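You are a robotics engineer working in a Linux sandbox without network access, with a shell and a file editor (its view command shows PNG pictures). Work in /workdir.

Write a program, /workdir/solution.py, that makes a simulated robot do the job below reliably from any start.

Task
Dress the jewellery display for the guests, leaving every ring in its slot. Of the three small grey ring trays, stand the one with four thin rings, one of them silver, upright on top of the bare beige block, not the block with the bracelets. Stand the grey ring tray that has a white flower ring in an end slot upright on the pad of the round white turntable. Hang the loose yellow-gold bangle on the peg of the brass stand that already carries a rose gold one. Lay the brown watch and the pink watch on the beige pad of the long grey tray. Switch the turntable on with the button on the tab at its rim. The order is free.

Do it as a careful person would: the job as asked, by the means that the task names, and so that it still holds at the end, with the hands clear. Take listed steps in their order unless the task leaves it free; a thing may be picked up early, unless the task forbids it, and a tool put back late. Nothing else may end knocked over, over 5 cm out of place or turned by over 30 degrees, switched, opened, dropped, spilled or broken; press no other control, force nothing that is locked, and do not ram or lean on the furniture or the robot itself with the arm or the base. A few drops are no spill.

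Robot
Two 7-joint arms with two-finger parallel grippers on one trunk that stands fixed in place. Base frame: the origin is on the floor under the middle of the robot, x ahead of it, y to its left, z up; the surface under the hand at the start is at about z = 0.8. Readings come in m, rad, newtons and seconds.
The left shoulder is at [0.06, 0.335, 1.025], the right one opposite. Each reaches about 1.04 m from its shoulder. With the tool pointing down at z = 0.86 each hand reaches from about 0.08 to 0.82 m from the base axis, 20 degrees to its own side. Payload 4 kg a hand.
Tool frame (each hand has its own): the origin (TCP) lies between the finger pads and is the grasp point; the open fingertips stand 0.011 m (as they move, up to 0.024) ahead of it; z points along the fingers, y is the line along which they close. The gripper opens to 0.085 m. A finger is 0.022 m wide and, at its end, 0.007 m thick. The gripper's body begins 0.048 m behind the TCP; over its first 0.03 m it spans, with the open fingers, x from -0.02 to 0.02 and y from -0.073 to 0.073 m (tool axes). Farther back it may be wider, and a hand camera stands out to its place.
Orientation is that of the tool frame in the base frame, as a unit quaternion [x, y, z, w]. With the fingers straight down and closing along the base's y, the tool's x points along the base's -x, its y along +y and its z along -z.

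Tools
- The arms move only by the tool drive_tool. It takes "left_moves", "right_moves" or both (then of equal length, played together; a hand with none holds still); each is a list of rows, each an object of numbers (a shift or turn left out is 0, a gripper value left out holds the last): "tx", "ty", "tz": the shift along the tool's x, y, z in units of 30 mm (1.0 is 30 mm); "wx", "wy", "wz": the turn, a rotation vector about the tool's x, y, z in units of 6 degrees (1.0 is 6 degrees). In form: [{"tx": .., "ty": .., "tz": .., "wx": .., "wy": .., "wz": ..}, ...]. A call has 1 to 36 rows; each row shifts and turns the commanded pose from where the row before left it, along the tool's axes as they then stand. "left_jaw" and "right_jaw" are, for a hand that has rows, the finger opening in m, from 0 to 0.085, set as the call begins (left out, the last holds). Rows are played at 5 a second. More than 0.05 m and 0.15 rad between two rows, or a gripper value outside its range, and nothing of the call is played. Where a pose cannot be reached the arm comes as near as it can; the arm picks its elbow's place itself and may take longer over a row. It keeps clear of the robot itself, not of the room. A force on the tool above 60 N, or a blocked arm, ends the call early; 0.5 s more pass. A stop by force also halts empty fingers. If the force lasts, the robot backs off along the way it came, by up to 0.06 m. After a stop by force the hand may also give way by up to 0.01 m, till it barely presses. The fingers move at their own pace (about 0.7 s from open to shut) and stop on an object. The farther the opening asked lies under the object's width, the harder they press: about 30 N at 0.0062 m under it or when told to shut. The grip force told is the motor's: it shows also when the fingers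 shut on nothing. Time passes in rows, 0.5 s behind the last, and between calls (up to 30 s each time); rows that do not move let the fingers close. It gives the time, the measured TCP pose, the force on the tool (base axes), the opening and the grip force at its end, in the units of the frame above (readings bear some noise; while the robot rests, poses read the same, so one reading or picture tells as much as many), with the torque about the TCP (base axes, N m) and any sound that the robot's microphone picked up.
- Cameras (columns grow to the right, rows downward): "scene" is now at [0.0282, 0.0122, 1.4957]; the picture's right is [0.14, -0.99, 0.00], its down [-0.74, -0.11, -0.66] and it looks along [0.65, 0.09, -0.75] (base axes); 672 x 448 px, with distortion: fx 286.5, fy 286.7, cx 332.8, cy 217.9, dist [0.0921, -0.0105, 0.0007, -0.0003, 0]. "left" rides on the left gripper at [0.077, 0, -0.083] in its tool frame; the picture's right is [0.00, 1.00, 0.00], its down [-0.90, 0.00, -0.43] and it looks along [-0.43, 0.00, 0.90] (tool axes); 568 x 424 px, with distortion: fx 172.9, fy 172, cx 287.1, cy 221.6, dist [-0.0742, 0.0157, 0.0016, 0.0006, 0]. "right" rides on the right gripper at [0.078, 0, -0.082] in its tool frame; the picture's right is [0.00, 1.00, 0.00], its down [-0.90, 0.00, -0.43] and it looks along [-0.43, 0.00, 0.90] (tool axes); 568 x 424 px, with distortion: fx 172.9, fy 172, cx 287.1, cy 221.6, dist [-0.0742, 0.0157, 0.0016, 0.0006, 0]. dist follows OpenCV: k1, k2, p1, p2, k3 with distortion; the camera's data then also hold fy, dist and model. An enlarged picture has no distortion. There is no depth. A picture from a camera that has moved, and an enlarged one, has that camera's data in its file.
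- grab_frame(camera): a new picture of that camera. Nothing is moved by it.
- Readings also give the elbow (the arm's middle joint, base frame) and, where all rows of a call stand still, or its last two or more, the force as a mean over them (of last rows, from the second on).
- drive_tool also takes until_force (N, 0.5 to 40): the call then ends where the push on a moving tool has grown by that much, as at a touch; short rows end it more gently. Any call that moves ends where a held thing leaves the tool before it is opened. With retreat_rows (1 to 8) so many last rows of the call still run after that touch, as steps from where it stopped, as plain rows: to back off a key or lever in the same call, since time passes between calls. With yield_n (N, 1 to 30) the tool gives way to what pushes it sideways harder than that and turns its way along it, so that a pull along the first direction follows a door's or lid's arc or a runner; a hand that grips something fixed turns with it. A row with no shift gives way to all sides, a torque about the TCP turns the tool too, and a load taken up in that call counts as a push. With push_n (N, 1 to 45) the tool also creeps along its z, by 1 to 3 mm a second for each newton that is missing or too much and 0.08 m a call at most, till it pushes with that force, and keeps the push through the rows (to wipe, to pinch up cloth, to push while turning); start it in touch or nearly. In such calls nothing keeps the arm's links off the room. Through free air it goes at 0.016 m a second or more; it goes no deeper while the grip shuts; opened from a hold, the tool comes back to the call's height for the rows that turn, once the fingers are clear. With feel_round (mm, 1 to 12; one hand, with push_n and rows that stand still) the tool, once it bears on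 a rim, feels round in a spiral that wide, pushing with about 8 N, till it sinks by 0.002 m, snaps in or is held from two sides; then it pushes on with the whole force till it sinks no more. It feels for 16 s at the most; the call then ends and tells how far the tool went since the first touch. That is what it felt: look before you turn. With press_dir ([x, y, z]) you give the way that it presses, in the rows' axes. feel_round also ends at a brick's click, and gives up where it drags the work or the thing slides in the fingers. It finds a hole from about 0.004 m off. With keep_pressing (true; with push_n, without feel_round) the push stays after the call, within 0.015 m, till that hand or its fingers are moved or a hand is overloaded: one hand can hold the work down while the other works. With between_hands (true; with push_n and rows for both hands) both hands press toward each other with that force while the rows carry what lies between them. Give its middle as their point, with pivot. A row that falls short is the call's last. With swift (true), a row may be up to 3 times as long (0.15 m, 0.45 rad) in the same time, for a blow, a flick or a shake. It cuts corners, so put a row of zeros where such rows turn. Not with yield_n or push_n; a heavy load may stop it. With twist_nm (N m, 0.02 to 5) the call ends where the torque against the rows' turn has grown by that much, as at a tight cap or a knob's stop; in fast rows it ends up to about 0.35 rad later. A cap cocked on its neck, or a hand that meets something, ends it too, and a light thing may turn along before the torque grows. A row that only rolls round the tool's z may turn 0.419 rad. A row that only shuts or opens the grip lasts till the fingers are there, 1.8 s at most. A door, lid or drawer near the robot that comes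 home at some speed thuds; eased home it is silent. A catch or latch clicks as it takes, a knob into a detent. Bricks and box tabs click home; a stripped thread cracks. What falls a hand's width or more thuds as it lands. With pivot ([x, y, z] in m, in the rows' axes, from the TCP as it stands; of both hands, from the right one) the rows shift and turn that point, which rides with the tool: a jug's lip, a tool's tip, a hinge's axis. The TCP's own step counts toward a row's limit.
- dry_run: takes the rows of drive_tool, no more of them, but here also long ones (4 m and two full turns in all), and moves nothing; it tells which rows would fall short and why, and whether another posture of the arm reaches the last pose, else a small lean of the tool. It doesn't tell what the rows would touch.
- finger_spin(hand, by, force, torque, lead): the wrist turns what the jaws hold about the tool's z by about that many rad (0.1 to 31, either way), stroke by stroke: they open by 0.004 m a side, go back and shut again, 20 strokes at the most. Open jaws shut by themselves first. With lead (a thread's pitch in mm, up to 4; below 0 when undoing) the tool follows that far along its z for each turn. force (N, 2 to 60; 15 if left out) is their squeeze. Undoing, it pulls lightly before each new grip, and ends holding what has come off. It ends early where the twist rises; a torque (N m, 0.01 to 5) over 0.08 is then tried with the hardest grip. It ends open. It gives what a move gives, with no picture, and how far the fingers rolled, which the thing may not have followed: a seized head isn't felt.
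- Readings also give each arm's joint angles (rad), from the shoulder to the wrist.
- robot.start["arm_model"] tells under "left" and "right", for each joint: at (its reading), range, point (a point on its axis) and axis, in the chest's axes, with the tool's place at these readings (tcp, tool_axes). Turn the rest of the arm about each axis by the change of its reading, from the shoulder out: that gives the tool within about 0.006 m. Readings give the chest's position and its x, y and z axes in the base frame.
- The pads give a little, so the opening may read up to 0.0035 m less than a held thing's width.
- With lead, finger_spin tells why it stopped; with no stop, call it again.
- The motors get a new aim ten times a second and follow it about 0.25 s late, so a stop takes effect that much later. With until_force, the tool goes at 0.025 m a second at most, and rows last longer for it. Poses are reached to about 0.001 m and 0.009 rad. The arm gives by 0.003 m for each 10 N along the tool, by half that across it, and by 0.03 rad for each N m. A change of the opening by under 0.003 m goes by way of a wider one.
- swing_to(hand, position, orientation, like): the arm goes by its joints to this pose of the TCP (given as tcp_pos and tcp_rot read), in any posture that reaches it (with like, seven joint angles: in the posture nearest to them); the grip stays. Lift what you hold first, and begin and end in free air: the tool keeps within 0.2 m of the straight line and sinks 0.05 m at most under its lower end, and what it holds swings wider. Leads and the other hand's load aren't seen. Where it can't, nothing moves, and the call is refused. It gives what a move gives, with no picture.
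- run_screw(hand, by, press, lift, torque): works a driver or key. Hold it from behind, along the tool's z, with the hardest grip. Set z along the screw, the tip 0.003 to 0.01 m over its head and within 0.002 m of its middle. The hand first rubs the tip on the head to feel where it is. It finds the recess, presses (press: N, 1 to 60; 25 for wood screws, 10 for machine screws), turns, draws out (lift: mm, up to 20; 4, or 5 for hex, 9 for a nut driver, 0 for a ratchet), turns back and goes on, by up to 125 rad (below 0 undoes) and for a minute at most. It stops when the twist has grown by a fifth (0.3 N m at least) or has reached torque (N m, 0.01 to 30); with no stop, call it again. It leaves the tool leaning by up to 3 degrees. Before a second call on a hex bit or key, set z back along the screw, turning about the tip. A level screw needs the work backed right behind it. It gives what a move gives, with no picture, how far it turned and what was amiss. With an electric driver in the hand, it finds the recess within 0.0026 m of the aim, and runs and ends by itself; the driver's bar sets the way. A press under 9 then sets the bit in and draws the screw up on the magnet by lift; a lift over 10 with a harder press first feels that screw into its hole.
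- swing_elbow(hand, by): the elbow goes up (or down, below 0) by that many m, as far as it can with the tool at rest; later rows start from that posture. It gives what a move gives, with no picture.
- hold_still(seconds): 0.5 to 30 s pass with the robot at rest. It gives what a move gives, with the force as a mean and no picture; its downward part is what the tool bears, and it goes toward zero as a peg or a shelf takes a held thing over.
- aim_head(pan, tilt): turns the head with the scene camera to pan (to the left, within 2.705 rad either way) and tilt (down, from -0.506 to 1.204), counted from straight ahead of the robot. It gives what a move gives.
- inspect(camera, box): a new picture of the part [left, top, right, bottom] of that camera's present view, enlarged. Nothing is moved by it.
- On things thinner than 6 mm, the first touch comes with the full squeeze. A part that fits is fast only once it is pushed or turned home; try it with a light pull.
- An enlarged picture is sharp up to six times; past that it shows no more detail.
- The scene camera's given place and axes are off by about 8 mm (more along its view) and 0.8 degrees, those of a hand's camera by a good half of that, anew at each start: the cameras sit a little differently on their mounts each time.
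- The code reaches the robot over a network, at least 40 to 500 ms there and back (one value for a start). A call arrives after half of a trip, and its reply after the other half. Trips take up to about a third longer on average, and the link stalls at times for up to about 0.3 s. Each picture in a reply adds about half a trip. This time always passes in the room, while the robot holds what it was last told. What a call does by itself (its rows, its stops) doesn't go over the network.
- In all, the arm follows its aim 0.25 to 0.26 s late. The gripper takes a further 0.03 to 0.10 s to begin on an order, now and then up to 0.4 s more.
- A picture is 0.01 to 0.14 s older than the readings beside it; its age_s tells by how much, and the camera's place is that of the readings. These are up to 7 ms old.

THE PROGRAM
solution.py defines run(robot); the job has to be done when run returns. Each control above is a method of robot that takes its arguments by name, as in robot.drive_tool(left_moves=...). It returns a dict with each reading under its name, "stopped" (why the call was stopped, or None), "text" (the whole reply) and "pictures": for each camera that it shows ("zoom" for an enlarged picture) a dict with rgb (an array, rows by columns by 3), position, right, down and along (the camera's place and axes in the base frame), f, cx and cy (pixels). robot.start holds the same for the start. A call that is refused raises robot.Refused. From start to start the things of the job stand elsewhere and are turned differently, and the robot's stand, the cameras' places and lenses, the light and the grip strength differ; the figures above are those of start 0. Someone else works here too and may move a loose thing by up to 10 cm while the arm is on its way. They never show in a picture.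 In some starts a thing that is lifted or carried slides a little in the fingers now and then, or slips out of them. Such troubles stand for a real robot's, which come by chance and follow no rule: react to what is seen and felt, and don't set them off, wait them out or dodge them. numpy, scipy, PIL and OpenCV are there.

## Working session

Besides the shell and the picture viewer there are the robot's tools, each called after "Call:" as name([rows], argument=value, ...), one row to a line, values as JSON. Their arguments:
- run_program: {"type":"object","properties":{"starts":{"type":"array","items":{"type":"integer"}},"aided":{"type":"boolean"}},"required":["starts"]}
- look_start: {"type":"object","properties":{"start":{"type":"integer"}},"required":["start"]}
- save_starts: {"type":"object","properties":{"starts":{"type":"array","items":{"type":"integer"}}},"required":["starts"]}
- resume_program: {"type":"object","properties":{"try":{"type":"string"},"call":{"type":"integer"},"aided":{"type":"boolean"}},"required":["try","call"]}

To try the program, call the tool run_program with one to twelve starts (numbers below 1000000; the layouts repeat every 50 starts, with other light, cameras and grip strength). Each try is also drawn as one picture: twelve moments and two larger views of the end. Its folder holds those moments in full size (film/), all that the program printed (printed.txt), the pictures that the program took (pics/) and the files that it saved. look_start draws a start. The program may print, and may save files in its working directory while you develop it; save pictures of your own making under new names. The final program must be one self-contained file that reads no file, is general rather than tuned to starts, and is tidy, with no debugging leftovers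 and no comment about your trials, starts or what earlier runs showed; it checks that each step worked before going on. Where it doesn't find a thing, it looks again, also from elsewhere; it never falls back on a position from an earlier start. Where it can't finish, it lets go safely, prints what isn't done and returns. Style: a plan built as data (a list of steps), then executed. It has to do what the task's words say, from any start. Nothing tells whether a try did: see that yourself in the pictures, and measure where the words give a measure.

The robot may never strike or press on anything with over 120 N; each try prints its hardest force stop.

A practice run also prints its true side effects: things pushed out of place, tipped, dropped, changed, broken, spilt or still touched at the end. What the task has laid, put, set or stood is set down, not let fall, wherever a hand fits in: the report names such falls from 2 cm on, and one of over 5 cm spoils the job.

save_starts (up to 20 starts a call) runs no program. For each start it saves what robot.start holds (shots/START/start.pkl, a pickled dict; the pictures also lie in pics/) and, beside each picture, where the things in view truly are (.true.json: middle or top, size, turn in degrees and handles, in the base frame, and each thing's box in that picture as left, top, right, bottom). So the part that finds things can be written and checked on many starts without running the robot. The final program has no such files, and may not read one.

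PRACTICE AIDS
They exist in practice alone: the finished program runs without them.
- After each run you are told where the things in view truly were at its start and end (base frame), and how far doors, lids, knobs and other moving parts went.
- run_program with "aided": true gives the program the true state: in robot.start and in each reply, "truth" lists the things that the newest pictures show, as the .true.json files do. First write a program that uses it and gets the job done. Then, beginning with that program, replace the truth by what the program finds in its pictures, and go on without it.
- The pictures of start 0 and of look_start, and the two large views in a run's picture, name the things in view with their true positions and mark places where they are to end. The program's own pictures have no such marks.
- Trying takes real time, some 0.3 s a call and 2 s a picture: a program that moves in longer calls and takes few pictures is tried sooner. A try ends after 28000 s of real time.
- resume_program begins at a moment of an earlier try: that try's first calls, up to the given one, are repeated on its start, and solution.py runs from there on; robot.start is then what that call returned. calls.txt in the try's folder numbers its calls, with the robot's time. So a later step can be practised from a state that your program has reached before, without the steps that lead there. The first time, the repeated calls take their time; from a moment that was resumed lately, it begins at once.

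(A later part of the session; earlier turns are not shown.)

View /workdir/runs/005_start4/film.png

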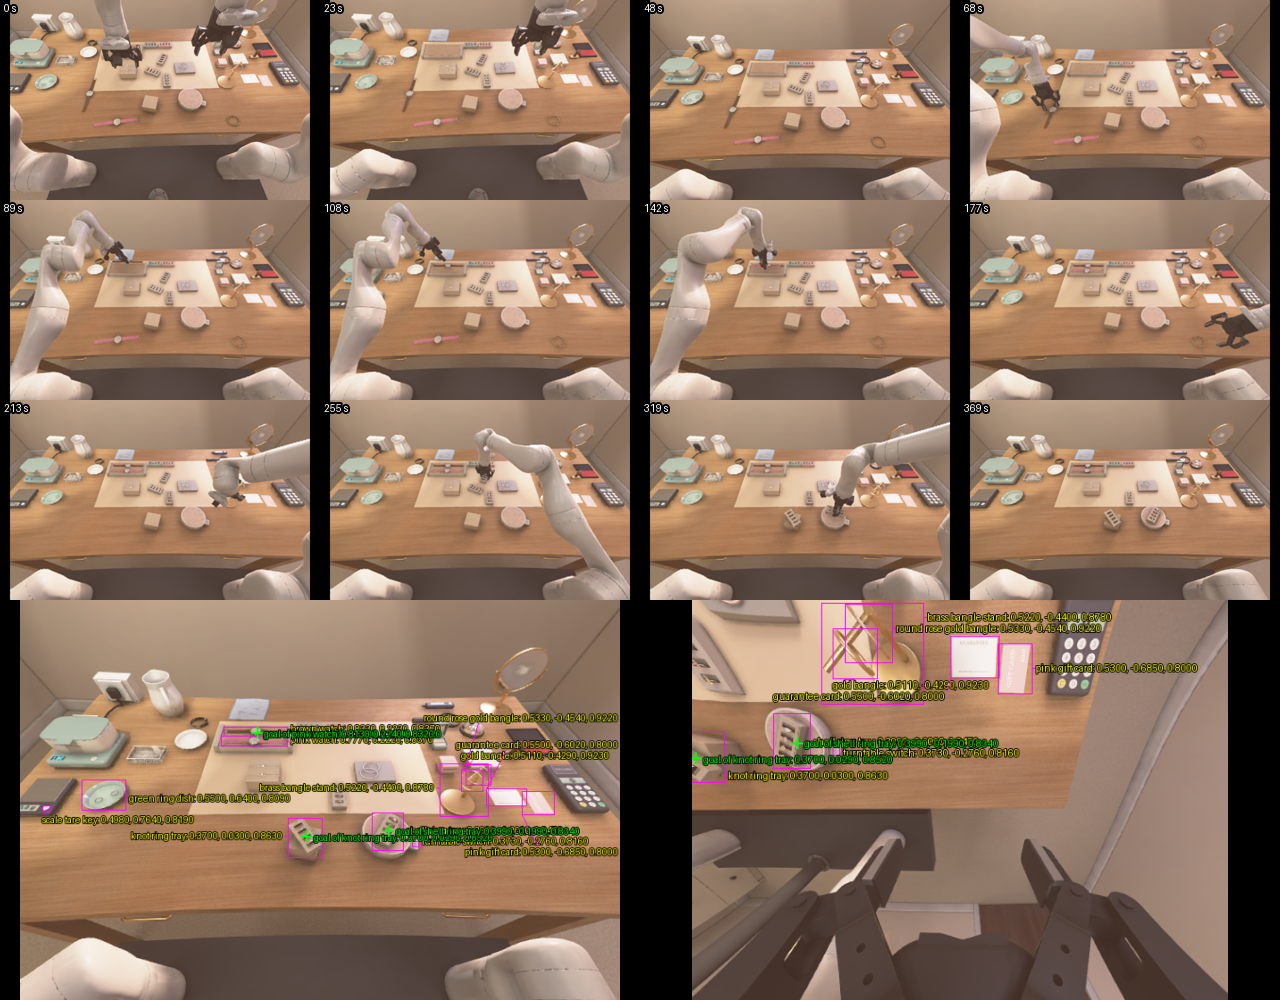

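```bash
cd /workdir && ls -la . src dev runs && wc -l src/*.py dev/*.py
```

```text
.:
total 88
drwxr-xr-x 10 agent agent  4096 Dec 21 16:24 .
drwxr-xr-x 22 root  root   4096 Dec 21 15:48 ..
drwxr-xr-x  2 agent agent  4096 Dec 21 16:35 __pycache__
drwxr-xr-x  2 agent agent  4096 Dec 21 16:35 dev
drwxr-xr-x  2 agent agent  4096 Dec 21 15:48 pics
drwxr-xr-x  7 agent agent  4096 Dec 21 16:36 runs
drwxr-xr-x 22 agent agent  4096 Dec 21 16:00 shots
-rw-r--r--  1 agent agent 43909 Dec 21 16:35 solution.py
drwxr-xr-x  2 agent agent  4096 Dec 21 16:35 src
drwxr-xr-x  3 agent agent  4096 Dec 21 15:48 start0
drwxr-xr-x  2 agent agent  4096 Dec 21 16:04 view

dev:
total 56
drwxr-xr-x  2 agent agent 4096 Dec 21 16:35 .
drwxr-xr-x 10 agent agent 4096 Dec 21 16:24 ..
-rw-r--r--  1 agent agent 2077 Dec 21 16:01 base0.py
-rw-r--r--  1 agent agent 2398 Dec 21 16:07 base1.py
-rwxr-xr-x  1 agent agent  357 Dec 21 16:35 build.sh
-rw-r--r--  1 agent agent 2033 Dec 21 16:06 kin0.py
-rw-r--r--  1 agent agent 6508 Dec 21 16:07 lib0.py
-rw-r--r--  1 agent agent 3150 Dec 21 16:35 log.py
-rw-r--r--  1 agent agent  717 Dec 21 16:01 mont.py
-rw-r--r--  1 agent agent 2038 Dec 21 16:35 stub.py
-rw-r--r--  1 agent agent 1255 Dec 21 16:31 t2.py
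-rw-r--r--  1 agent agent 1231 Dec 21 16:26 test_plan.py
-rw-r--r--  1 agent agent 1661 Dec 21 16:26 truth.py

runs:
total 28
drwxr-xr-x  7 agent agent 4096 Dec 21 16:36 .
drwxr-xr-x 10 agent agent 4096 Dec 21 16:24 ..
drwxr-xr-x  4 agent agent 4096 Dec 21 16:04 002_start4
drwxr-xr-x  4 agent agent 4096 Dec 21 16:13 003_start4
drwxr-xr-x  4 agent agent 4096 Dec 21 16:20 004_start4
drwxr-xr-x  4 agent agent 4096 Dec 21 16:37 005_start0
drwxr-xr-x  4 agent agent 4096 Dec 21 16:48 005_start4

src:
total 60
drwxr-xr-x  2 agent agent 4096 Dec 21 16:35 .
drwxr-xr-x 10 agent agent 4096 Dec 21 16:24 ..
-rw-r--r--  1 agent agent  962 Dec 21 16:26 a_head.py
-rw-r--r--  1 agent agent 5609 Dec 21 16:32 b_geom.py
-rw-r--r--  1 agent agent 2477 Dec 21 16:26 c_things.py
-rw-r--r--  1 agent agent 4834 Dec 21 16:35 d_arm.py
-rw-r--r--  1 agent agent 9819 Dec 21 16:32 e_plan.py
-rw-r--r--  1 agent agent 3771 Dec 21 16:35 f_view.py
-rw-r--r--  1 agent agent 9588 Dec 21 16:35 k_job.py
   35 src/a_head.py
  133 src/b_geom.py
   54 src/c_things.py
  100 src/d_arm.py
  186 src/e_plan.py
   74 src/f_view.py
  223 src/k_job.py
   43 dev/base0.py
   39 dev/base1.py
   35 dev/kin0.py
  117 dev/lib0.py
   52 dev/log.py
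   13 dev/mont.py
   31 dev/stub.py
   17 dev/t2.py
   18 dev/test_plan.py
   24 dev/truth.py
 1194 total
```

```bash
cd /workdir && cat src/a_head.py src/b_geom.py src/c_things.py src/d_arm.py
```

```text
"""Dresses the jewellery display: two ring trays, a bangle, two watches and the turntable's switch.

Poses are 4 x 4 matrices in the base frame. A thing's own frame lies in the middle of its
footprint, with z up and x along its long side (toward the tab or the peg's tip, if it has one).
"""
import functools
import itertools
import math
from collections import namedtuple

import cv2
import numpy as np
from scipy import ndimage, optimize
from scipy.spatial.transform import Rotation

Step = namedtuple("Step", "action thing target")

PLAN = [
    Step("lay", "brown watch", "long tray"),
    Step("lay", "pink watch", "long tray"),
    Step("hang", "gold bangle", "brass stand"),
    Step("stand", "thin ring tray", "bare block"),
    Step("stand", "flower ring tray", "turntable"),
    Step("switch on", "turntable", None),
]

TABLE = 0.8
SIDE = {"left": 1, "right": -1}
OPEN = 0.085


class Trouble(Exception):
    """Something did not go as it should."""


# ---------------------------------------------------------------------------------- geometry

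def shifted(x=0.0, y=0.0, z=0.0):
    pose = np.eye(4)
    pose[:3, 3] = x, y, z
    return pose


def turned(axis, degrees):
    pose = np.eye(4)
    i, j = {"x": (1, 2), "y": (2, 0), "z": (0, 1)}[axis]
    pose[i, i] = pose[j, j] = math.cos(math.radians(degrees))
    pose[j, i] = math.sin(math.radians(degrees))
    pose[i, j] = -pose[j, i]
    return pose


def posed(position, rotation):
    pose = shifted(*position)
    pose[:3, :3] = rotation.as_matrix()
    return pose


def inverse(pose):
    return np.linalg.inv(pose)


def carried(poses, points):
    """Where points of a frame lie when it has this pose (or each of these poses)."""
    return points @ np.swapaxes(poses[..., :3, :3], -1, -2) + poses[..., None, :3, 3]


def unit(vectors):
    return vectors / (np.linalg.norm(vectors, axis=-1, keepdims=True) + 1e-12)


def apart(a, b):
    return float(np.linalg.norm(a[:3, 3] - b[:3, 3]))


def heading(pose):
    return math.degrees(math.atan2(pose[1, 0], pose[0, 0]))


def wrapped(degrees, period=360):
    return (degrees + period / 2) % period - period / 2


DOWN = turned("y", 180)


def tilt_and_yaw(tool):
    """A tool's orientation as a yaw about the vertical, followed by a tilt (a rotation vector)."""
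    tilt = unit(np.cross([0, 0, -1], tool[:3, 2])) * math.acos(np.clip(-tool[2, 2], -1, 1))
    return tilt, math.radians(heading(posed((0, 0, 0), Rotation.from_rotvec(-tilt)) @ tool @ DOWN))


def line(start, goal, step=0.04, turn=0.13, winding=0):
    """Tool poses on the straight way from start (left out) to goal, with extra full turns of yaw."""
    (tilt0, yaw0), (tilt1, yaw1) = tilt_and_yaw(start), tilt_and_yaw(goal)
    spin = wrapped(yaw1 - yaw0, 2 * math.pi) + 2 * math.pi * winding
    count = math.ceil(max(apart(start, goal) / step, (abs(spin) + np.linalg.norm(tilt1 - tilt0)) / turn, 1))
    share = np.arange(1, count + 1)[:, None] / count
    poses = np.tile(np.eye(4), (count, 1, 1))
    poses[:, :3, :3] = (Rotation.from_rotvec(tilt0 + share * (tilt1 - tilt0))
                        * Rotation.from_rotvec((yaw0 + share * spin) * [0, 0, 1])).as_matrix() @ DOWN[:3, :3]
    poses[:, :3, 3] = start[:3, 3] + share * (goal[:3, 3] - start[:3, 3])
    return poses


def through(poses, **pace):
    return np.concatenate([line(a, b, **pace) for a, b in zip(poses, poses[1:])])


class Solid(namedtuple("Solid", "length width top bottom x y rounding", defaults=(0, 0, 0, 0))):
    """An upright box with rounded corners, in the frame of the thing that it is part of."""

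    def distance(self, points):
        side = np.abs(points[..., :2] - (self.x, self.y)) - (self.length / 2, self.width / 2) + self.rounding
        side = np.linalg.norm(np.maximum(side, 0), axis=-1) + np.minimum(side.max(-1), 0) - self.rounding
        rise = np.maximum(points[..., 2] - self.top, self.bottom - points[..., 2])
        return np.hypot(np.maximum(side, 0), np.maximum(rise, 0)) + np.minimum(np.maximum(side, rise), 0)

    def hides(self, eye, points, margin):
        """Which of the points it hides from the eye, when it is grown by the margin."""
        middle = np.array([self.x, self.y, (self.top + self.bottom) / 2])
        half = np.array([self.length, self.width, self.top - self.bottom]) / 2 + margin
        rays = points - eye + 1e-12
        a, b = (middle - half - eye) / rays, (middle + half - eye) / rays
        enter, leave = np.minimum(a, b).max(1), np.maximum(a, b).min(1)
        return (enter < leave) & (enter > 0) & (enter < 1)

    def skin(self, spacing):
        """Points on the surface."""
        spans = ((self.x - self.length / 2, self.length), (self.y - self.width / 2, self.width),
                 (self.bottom, self.top - self.bottom))
        axes = [np.linspace(low, low + size, math.ceil(size / spacing) + 1) for low, size in spans]
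        points = np.stack(np.meshgrid(*axes), -1).reshape(-1, 3)
        if self.rounding:
            core = np.array([self.length, self.width]) / 2 - self.rounding
            nearest = np.clip(points[:, :2], (self.x, self.y) - core, (self.x, self.y) + core)
            outward = points[:, :2] - nearest
            points[:, :2] = nearest + unit(outward) * np.minimum(np.linalg.norm(outward, axis=1), self.rounding)[:, None]
        return points[self.distance(points) > -1e-4]


def cylinder(diameter, top, bottom=0.0, x=0.0):
    return Solid(diameter, diameter, top, bottom, x, 0.0, diameter / 2)


def fingertip(gap):
    """How far the fingertips stand ahead of the TCP; they swing forward as they close."""
    return math.sqrt(0.0567 ** 2 - (gap / 2 - 0.0055) ** 2) - 0.0322


def gripper_solids(gap):
    """The fingers and the palm, in the tool frame."""
    tip = fingertip(gap)
    layers = [(0.022, 0.008, 0.0, 0.018), (0.024, 0.015, 0.018, 0.030),
              (0.027, 0.022, 0.030, 0.042), (0.039, 0.032, 0.042, 0.060)]
    return [Solid(width, thick, tip - near, tip - far, 0, side * (gap + thick) / 2)
            for width, thick, near, far in layers for side in (1, -1)] + [Solid(0.04, 0.122 + 0.28 * gap, -0.048, -0.095)]


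@functools.lru_cache(64)
def hand_skin(gap):
    """Points on the gripper, its body, its camera and the wrist, in the tool frame."""
    return np.concatenate([solid.skin(0.01) for solid in gripper_solids(gap)]
                          + [Solid(0.076, 0.09, -0.078, -0.14, 0, 0, 0.03).skin(0.015),
                             Solid(0.06, 0.095, -0.075, -0.145, 0.065).skin(0.015),
                             cylinder(0.1, -0.14, -0.36).skin(0.03)])


# ------------------------------------------------------------------------ the things' shapes

PEG_HEIGHT, PEG_TIP, PEG_RADIUS, POST, ROSE_BANGLE = 0.148, 0.06, 0.004, -0.03, -0.012
BANGLE_RADII, BANGLE_HEIGHT, BANGLE_BAND = (0.0325, 0.0275), 0.006, 0.003
BUTTON = (0.0806, 0.0, 0.017)
TOP = {"bare block": 0.052, "turntable": 0.034, "long tray": 0.031}

SOLIDS = {
    "ring tray": [Solid(0.098, 0.045, 0.021), Solid(0.078, 0.022, 0.032, 0.021)],
    "watch": [cylinder(0.04, 0.0105), Solid(0.235, 0.02, 0.006)],
    "gold bangle": [Solid(0.065, 0.055, BANGLE_HEIGHT, rounding=0.027)],
    "bare block": [Solid(0.073, 0.073, TOP["bare block"])],
    "bracelet block": [Solid(0.1, 0.097, 0.055)],
    "plinth": [Solid(0.13, 0.092, 0.021)],
    "long tray": [Solid(0.274, 0.118, TOP["long tray"]),
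                  Solid(0.015, 0.12, 0.034, x=0.13), Solid(0.015, 0.12, 0.034, x=-0.13)],
    "turntable": [cylinder(0.136, TOP["turntable"]), Solid(0.03, 0.03, BUTTON[2], x=0.077)],
    "brass stand": [cylinder(0.1, 0.008), cylinder(0.01, 0.155, x=POST),
                    Solid(PEG_TIP - POST, 2 * PEG_RADIUS, PEG_HEIGHT + PEG_RADIUS, PEG_HEIGHT - PEG_RADIUS,
                          (PEG_TIP + POST) / 2),
                    Solid(0.006, 0.036, 0.155, 0.089, ROSE_BANGLE), Solid(0.006, 0.063, 0.144, 0.1, ROSE_BANGLE)],
}


def kind_of(name):
    return next(kind for kind in SOLIDS if kind in name)


def oval(radii, z, count=48):
    angles = np.arange(count) * 2 * math.pi / count
    return np.stack([radii[0] * np.cos(angles), radii[1] * np.sin(angles), np.full(count, z)], 1)


@functools.lru_cache(None)
def skin_of(name):
    if name == "gold bangle":
        inside = np.subtract(BANGLE_RADII, BANGLE_BAND)
        return np.concatenate([oval(radii, z) for radii in (BANGLE_RADII, inside) for z in (0, BANGLE_HEIGHT)])
    return np.concatenate([solid.skin(0.012) for solid in SOLIDS[kind_of(name)]])


def clearance(points, places, without=()):
    """The least distance from these points to the things, whose poses are given by name."""
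    points = points.reshape(-1, 3)
    points = points[points[:, 2] < TABLE + 0.21]
    least = 0.05
    for name, place in places.items():
        near = points[np.abs(points[:, :2] - place[:2, 3]).max(1) < 0.2]
        if name not in without and len(near):
            near = carried(inverse(place), near)
            least = min(least, *(solid.distance(near).min() for solid in SOLIDS[kind_of(name)]))
    return least


# ---------------------------------------------------------------------------------- the arms

class Arm:
    """One arm with its gripper: what it reads, what it can reach, and its moves."""

    ELBOW_OUT = math.radians(35)

    def __init__(self, robot, readings, hand):
        self.robot, self.readings, self.hand, self.side = robot, readings, hand, SIDE[hand]
        model = robot.start["arm_model"][hand]
        joints = np.array(model["point"])
        self.shoulder = robot.start["chest position"] + joints[1] @ np.array(robot.start["chest axes"])
        self.upper_arm, self.forearm, self.wrist = np.linalg.norm(
            [joints[3] - joints[1], joints[5] - joints[3], model["tcp"] - joints[5]], axis=1)

    @property
    def tool(self):
        return posed(self.read("tcp_pos"), Rotation.from_quat(self.read("tcp_rot")))

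    @property
    def gap(self):
        return self.read("finger_gap")

    def read(self, name):
        return self.readings[f"{self.hand}_{name}"]

    def posture(self, tools):
        """With the elbow up and a little out: the stretch, the wrist's bend and the wrist's roll."""
        fingers = tools[..., :3, 2]
        reach = tools[..., :3, 3] - self.wrist * fingers - self.shoulder
        stretch = np.linalg.norm(reach, axis=-1, keepdims=True)
        ahead = reach / stretch
        left = unit(np.cross([0, 0, 1], ahead))
        bulge = math.cos(self.ELBOW_OUT) * np.cross(ahead, left) + self.side * math.sin(self.ELBOW_OUT) * left
        along = (stretch ** 2 + self.upper_arm ** 2 - self.forearm ** 2) / (2 * stretch)
        elbow = along * ahead + np.sqrt(np.maximum(self.upper_arm ** 2 - along ** 2, 0)) * bulge
        forearm = unit(reach - elbow)
        hinge = np.cross(forearm, fingers)
        roll = np.arctan2((hinge * tools[..., :3, 0]).sum(-1), -(hinge * tools[..., :3, 1]).sum(-1))
        return stretch[..., 0], np.arccos(np.clip((forearm * fingers).sum(-1), -1, 1)), -self.side * roll

    def reaches(self, tools):
        stretch, bend, roll = self.posture(tools)
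        return ((0.27 < stretch) & (stretch < self.upper_arm + self.forearm - 0.009)
                & (0.35 < bend) & (bend < 1.98) & (np.abs(roll) < 2.95))

    def can_follow(self, path):
        """Whether every pose is in reach and the wrist's roll stays off its stop between them."""
        return bool(self.reaches(path).all() and (np.abs(np.diff(self.posture(path)[2])) < 1).all())

    def rows(self, path):
        steps = inverse(np.concatenate([[self.tool], path[:-1]])) @ path
        numbers = np.hstack([steps[:, :3, 3] / 0.03, Rotation.from_matrix(steps[:, :3, :3]).as_rotvec(degrees=True) / 6])
        return [dict(zip(("tx", "ty", "tz", "wx", "wy", "wz"), row)) for row in numbers.tolist()]

    def rehearse(self, path):
        """Whether the robot itself finds the path in reach from where the tool is."""
        few = path[np.unique(np.linspace(0, len(path) - 1, 36).round().astype(int))]
        try:
            return "fall short" not in self.robot.dry_run(**{f"{self.hand}_moves": self.rows(few)})["text"]
        except self.robot.Refused:
            return False

    def drive(self, rows, gap=None, **options):
        if gap is not None:
            options[f"{self.hand}_jaw"] = float(np.clip(gap, 0, OPEN))
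        reply = self.robot.drive_tool(**{f"{self.hand}_moves": rows}, **options)
        self.readings.update(reply)
        return not reply["stopped"]

    def follow(self, path, **options):
        """Moves along the path; False if something stopped the arm."""
        rows = self.rows(np.asarray(path))
        size = math.ceil(len(rows) / math.ceil(len(rows) / 36))
        return all(self.drive(rows[i:i + size], **options) for i in range(0, len(rows), size))

    def move(self, goal, step=0.02, **options):
        return self.follow(line(self.tool, goal, step, 0.1), **options)

    def feel_to(self, goal, step=0.004, force=3.0):
        """Moves slowly; False if it touched something on the way."""
        return self.move(goal, step, until_force=force)

    def settle(self, goal):
        """Creeps to a pose close by and takes out what error is left; False if it touched something."""
        free = self.feel_to(goal, 0.0012, 2.0)
        if free and apart(self.tool, goal) > 0.0009:
            free = self.feel_to(goal, 0.0007, 2.0)
        return free

    def escape(self, goal):
        """Goes by the joints to a high pose, when no straight route leads there."""
        self.move(shifted(z=max(0.0, 1.03 - self.tool[2, 3])) @ self.tool)
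        self.readings.update(self.robot.swing_to(hand=self.hand, position=goal[:3, 3].tolist(),
                                                 orientation=Rotation.from_matrix(goal[:3, :3]).as_quat().tolist()))

    def set_gap(self, gap):
        self.drive([{"tx": 0.0}] * 4, gap)
```

```bash
cd /workdir && cat src/e_plan.py src/f_view.py
```

```text
# --------------------------------------------------------- grips, ways to put down, and routes

Grip = namedtuple("Grip", "cost tool held width opening")
Way = namedtuple("Way", "cost poses")
Choice = namedtuple("Choice", "arm grip way")


def pinch(width, height, bite, yaw, lean, tilt=0.0, along=0.0):
    """The tool's pose in a thing's frame for a grip across it, with the lowest fingertip corner at this height.

    The tool leans about its closing line (camera up if positive) and tilts that line. The grip
    point is where the fingertips' edge has risen by the bite, or else the middle of that edge.
    """
    tool = turned("z", yaw) @ turned("x", tilt) @ DOWN @ turned("y", lean)
    tip = fingertip(width)
    offset = max(0.0, 0.011 - bite / (abs(math.sin(math.radians(lean))) + 1e-9))
    point = carried(tool, np.array([[-math.copysign(offset, lean), 0, tip]]))[0]
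    corners = np.array([[x, y, tip] for x in (-0.011, 0.011) for y in (-width / 2 - 0.012, width / 2 + 0.012)])
    return shifted(along - point[0], -point[1], height - carried(tool, corners)[:, 2].min()) @ tool


def tray_grips():
    for flip, lean, tilt, along, room in itertools.product(
            (0, 180), range(-30, 41, 10), (0, 5, -5, 10, -10), (0, 0.013, -0.013, 0.026, -0.026), (0.016, 0.008)):
        cost = abs(lean - 2) + 6 * abs(tilt) + 1200 * abs(along) + 2500 * (0.016 - room)
        yield Grip(cost, pinch(0.045, 0.004, 0.008, flip, lean, tilt, along),
                   pinch(0.045, 0.004, 0.008, flip, lean, 0, along), 0.045, 0.045 + room)


def watch_grips():
    for flip, skew, lean, room in itertools.product((0, 180), range(-24, 25, 12), range(-30, 41, 10), (0.016, 0.008)):
        tool = pinch(0.04, 0.0017, 0.002, flip + skew, lean)
        yield Grip(abs(lean - 2) + abs(skew) + 2500 * (0.016 - room), tool, tool, 0.04, 0.04 + room)


def bangle_grips():
    for quarter, skew, lean in itertools.product(range(4), (0, 12, -12), (50, 40, 30, 20, 0)):
        width = 2 * BANGLE_RADII[1 - quarter % 2]
        tool = pinch(width, 0.0008, 0.0015, 90 * quarter + skew, lean)
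        yield Grip(abs(lean - 42) + 2 * abs(skew) + 15 * (quarter % 2), tool, tool, width, width + 0.012)


@functools.lru_cache(None)
def grips_for(kind):
    return list({"ring tray": tray_grips, "watch": watch_grips, "gold bangle": bangle_grips}[kind]())


def from_above(cost, pose):
    return Way(cost, np.array([shifted(z=0.035) @ pose, shifted(z=0.01) @ pose, pose]))


def ways_to_stand(target, place):
    """Upright in the middle of the target's top."""
    return [from_above(0, place @ shifted(z=TOP[target] + 0.0005) @ turned("z", yaw)) for yaw in range(0, 360, 45)]


def ways_to_lay(target, place):
    """Lengthwise in one of two lanes of the pad, the far one first; rolled a little if the reach needs it."""
    far = math.copysign(1, place[0, 1])
    return [from_above(cost + 7 * abs(roll),
                       place @ shifted(0, far * lane, TOP[target] + 0.001 + 0.031 * math.sin(math.radians(abs(roll))))
                       @ turned("x", roll) @ turned("z", flip))
            for (lane, cost), roll, flip in itertools.product(
                ((0.027, 0), (0.021, 20), (-0.03, 400), (-0.035, 420)), range(-24, 25, 4), (0, 180))]


@functools.lru_cache(None)
def ways_onto_peg():
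    """In the stand's frame: before the peg's tip, along the peg, and down until the bangle nearly hangs."""
    ways = []
    for side, swing, slant, roll in itertools.product((0, 180), (0, 15, -15), range(-40, 41, 10), np.arange(0, 360, 22.5)):
        ring = turned("z", side + swing) @ turned("y", 90 + slant) @ turned("z", roll) @ shifted(z=-BANGLE_HEIGHT / 2)
        points = carried(ring, skin_of("gold bangle"))
        crest = points[(np.abs(points[:, 1]) < PEG_RADIUS + 0.001) & (points[:, 2] > 0)]
        x = max(0.023 - crest[:, 0].mean() / 2, ROSE_BANGLE + 0.011 - points[:, 0].min())
        sag = crest[:, 2].min() - PEG_RADIUS - 0.002
        for short in (0, 0.005, 0.01) if x + crest[:, 0].mean() < PEG_TIP - 0.024 else ():
            stops = ((PEG_TIP + 0.012 - points[:, 0].min(), 0), (x, 0), (x, sag - short))
            ways.append(Way(1.5 * abs(slant) + 1.5 * abs(swing) + 6000 * short,
                            np.array([shifted(along, 0, PEG_HEIGHT - down) @ ring for along, down in stops])))
    return ways


def ways_to_hang(target, place):
    return [Way(way.cost, place @ way.poses) for way in ways_onto_peg()]


WAYS = {"stand": ways_to_stand, "lay": ways_to_lay, "hang": ways_to_hang}


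def backed_off(tool):
    """Where the tool waits before a grip and goes after letting go."""
    return shifted(z=0.015) @ tool @ shifted(z=-0.035)


def awkwardness(arm, tools):
    """A cost for tool poses that lean, tilt their closing line or strain the arm."""
    stretch, bend, roll = arm.posture(tools)
    lean = np.degrees(np.arccos(np.clip(-tools[..., 2, 2], -1, 1)))
    return (0.5 * lean + 2 * np.maximum(lean - 45, 0) + 40 * np.abs(tools[..., 2, 1])
            + 600 * np.maximum(stretch - 0.68, 0) + 40 * np.maximum(np.abs(roll) - 2.2, 0)
            + 80 * np.maximum(0.7 - bend, 0) + 40 * stretch + 300 * np.maximum(-arm.side * tools[..., 1, 3] - 0.1, 0))


class Planner:
    """Finds grips, ways and routes that are in reach and clear of the things where they were last seen."""

    def __init__(self, places):
        self.places = places

    def hand_fits(self, tools, gap, margin, without=()):
        skin = hand_skin(round(gap, 3))
        points = carried(tools, skin)
        return (points[..., skin[:, 2] < -0.045, 2].min() > TABLE + 0.03
                and clearance(points, self.places, without) > margin)

    def grip_fits(self, thing, grip):
        tool = self.places[thing] @ grip.tool
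        return self.hand_fits(line(backed_off(tool), tool, 0.015), grip.opening, 0.004, [thing])

    def has_room(self, step, way):
        return clearance(carried(way.poses, skin_of(step.thing)), self.places, [step.thing, step.target]) > 0.005

    def way_fits(self, step, grip, way):
        tools = way.poses @ grip.held
        skip = [step.thing] if step.action == "hang" else [step.thing, step.target]
        return (self.hand_fits(line(backed_off(tools[-1]), tools[-1], 0.015), grip.width + 0.007, 0.004, skip)
                and self.hand_fits(through(tools, step=0.015), grip.width, 0.004, skip))

    def route(self, arm, start, goal, gap, thing=None, held=None):
        """Tool poses from start to goal over the things, or None. A load travels low, an empty hand high."""
        skin, frame, pace = hand_skin(round(gap, 3)), np.eye(4), {}
        if thing:
            skin = np.concatenate([skin, carried(inverse(held), skin_of(thing))])
            pace = {"step": 0.025, "turn": 0.1}
            if thing != "gold bangle":
                frame = DOWN @ held
        for floor in (0.04, 0.07, 0.1, 0.13, 0.175) if thing else (0.18, 0.13, 0.1, 0.07):
            ends = [shifted(z=max(0.0, TABLE + floor - carried(end, skin)[:, 2].min())) @ end for end in (start, goal)]
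            a, b = ends @ inverse(frame)
            turn_first, turn_last = b.copy(), a.copy()
            turn_first[:3, 3], turn_last[:3, 3] = a[:3, 3], b[:3, 3]
            for winding, (c, d) in itertools.product((0, 1, -1), ((a, b), (a, turn_first), (turn_last, b))):
                legs = [line(a, c, **pace), line(c, d, winding=winding, **pace), line(d, b, **pace)]
                middle = np.concatenate(legs) @ frame
                path = np.concatenate([line(start, ends[0], **pace), middle, line(ends[1], goal, **pace)])
                if not arm.can_follow(path):
                    continue
                points = carried(middle, skin)
                if (points[..., 2].min() > TABLE + floor - 0.015 and clearance(points, self.places, [thing]) > 0.014
                        and clearance(carried(path, skin), self.places, [thing]) > 0.002):
                    return path
        return None

    def choices(self, step, arms, grips, holding=False):
        """Arms, grips and ways that can do the step, the easiest first."""
        ways = [way for way in WAYS[step.action](step.target, self.places[step.target]) if self.has_room(step, way)]
        if not ways:
            return
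        puts = np.array([way.poses for way in ways])[None, :, [0, -1]] @ np.array([g.held for g in grips])[:, None, None]
        costs = []
        for arm in arms:
            picks = np.array([arm.tool if holding else self.places[step.thing] @ grip.tool for grip in grips])
            cost = np.add.outer([grip.cost for grip in grips], [way.cost for way in ways])
            cost = cost + awkwardness(arm, picks)[:, None] + awkwardness(arm, puts).mean(-1)
            cost += 8 * np.abs(arm.posture(picks)[2][:, None] - arm.posture(puts[:, :, 0])[2])
            cost[~arm.reaches(puts).all(-1)] = np.inf
            if not holding:
                cost[~(arm.reaches(picks) & arm.reaches(shifted(z=0.05) @ picks))] = np.inf
            costs.append(cost)
        costs = np.array(costs)
        grip_fits = functools.lru_cache(None)(lambda g: holding or self.grip_fits(step.thing, grips[g]))
        tries = 0
        for a, g, w in zip(*np.unravel_index(np.argsort(costs, axis=None), costs.shape)):
            if np.isinf(costs[a, g, w]) or tries > 3000:
                return
            if not grip_fits(g):
                continue
            tries += 1
            arm, grip, way = arms[a], grips[g], ways[w]
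            start = arm.tool if holding else shifted(z=0.03) @ self.places[step.thing] @ grip.tool
            if (self.way_fits(step, grip, way) and arm.reaches(backed_off(puts[g, w, -1]))
                    and self.route(arm, start, puts[g, w, 0], grip.width, step.thing, grip.held) is not None):
                yield Choice(arm, grip, way)


# ---------------------------------------------------------------------------------- pictures

class View:
    """A picture and its camera; the mount corrects the camera's pose as it was told."""

    def __init__(self, picture, mount):
        self.rgb = picture["rgb"]
        self.size = np.array(self.rgb.shape[1::-1])
        self.focal = np.array([picture["f"], picture.get("fy", picture["f"])])
        self.centre = np.array([picture["cx"], picture["cy"]])
        self.distortion = picture.get("dist", np.zeros(5))
        axes = np.array([picture["right"], picture["down"], picture["along"]]).T
        self.told = posed(picture["position"], Rotation.from_matrix(axes))
        self.pose = self.told @ mount

    def pixels(self, points, pose=None):
        """Where points appear; far outside the picture if they lie behind or beside the camera."""
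        local = carried(inverse(self.pose if pose is None else pose), points)
        depth = np.maximum(local[..., 2], 1e-3)
        x, y = np.clip(local[..., 0] / depth, -3, 3), np.clip(local[..., 1] / depth, -3, 3)
        k1, k2, p1, p2, k3 = self.distortion
        square = np.minimum(x * x + y * y, 5.0)
        radial = 1 + square * (k1 + square * (k2 + square * k3))
        bent = np.stack([x * radial + 2 * p1 * x * y + p2 * (square + 2 * x * x),
                         y * radial + 2 * p2 * x * y + p1 * (square + 2 * y * y)], -1)
        return np.where(local[..., 2:] > 1e-3, bent * self.focal + self.centre, -1e4)

    def covers(self, pixels, border=2):
        return ((pixels >= border) & (pixels <= self.size - 1 - border)).all(-1)


def unhidden(eye, points, screens, margin=0.0015):
    """Which points no screen hides from the eye; a screen is a pose and the solids in its frame."""
    free = np.ones(len(points), bool)
    for pose, solids in screens:
        local_eye, local = carried(inverse(pose), eye[None])[0], carried(inverse(pose), points)
        for solid in solids:
            free &= ~solid.hides(local_eye, local, margin)
    return free


class Cameras:
    """Takes pictures, and knows what a hand's camera would see from a pose."""

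    def __init__(self, robot, arms):
        self.robot, self.arms = robot, {arm.hand: arm for arm in arms}
        self.mounts = {name: np.eye(4) for name in robot.start["pictures"]}
        self.wide = {name: View(picture, np.eye(4)) for name, picture in robot.start["pictures"].items()}
        self.on_tool = {arm.hand: inverse(arm.tool) @ self.wide[arm.hand].told for arm in arms}

    def pose(self, camera, tool=None):
        if camera == "scene":
            return self.wide[camera].told @ self.mounts[camera]
        return (self.arms[camera].tool if tool is None else tool) @ self.on_tool[camera] @ self.mounts[camera]

    def take(self, camera):
        self.wide[camera] = View(self.robot.grab_frame(camera=camera)["pictures"][camera], self.mounts[camera])
        return self.wide[camera]

    def zoom(self, camera, points):
        """An enlarged picture that holds the points, as far as the camera's view does."""
        wide = self.wide[camera]
        pixels = np.clip(wide.pixels(points, self.pose(camera)), 0, wide.size)
        half = wide.size / 2 * np.clip((np.ptp(pixels, axis=0) / wide.size).max(), 1 / 6, 0.9)
        middle = np.clip((pixels.min(0) + pixels.max(0)) / 2, half, wide.size - half)
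        box = [int(edge) for edge in (*(middle - half), *(middle + half))]
        return View(self.robot.inspect(camera=camera, box=box)["pictures"]["zoom"], self.mounts[camera])

    def in_sight(self, camera, tool, points, screens):
        pose = self.pose(camera, tool)
        wide = self.wide[camera]
        return wide.covers(wide.pixels(points, pose), 30) & unhidden(pose[:3, 3], points, screens)
```

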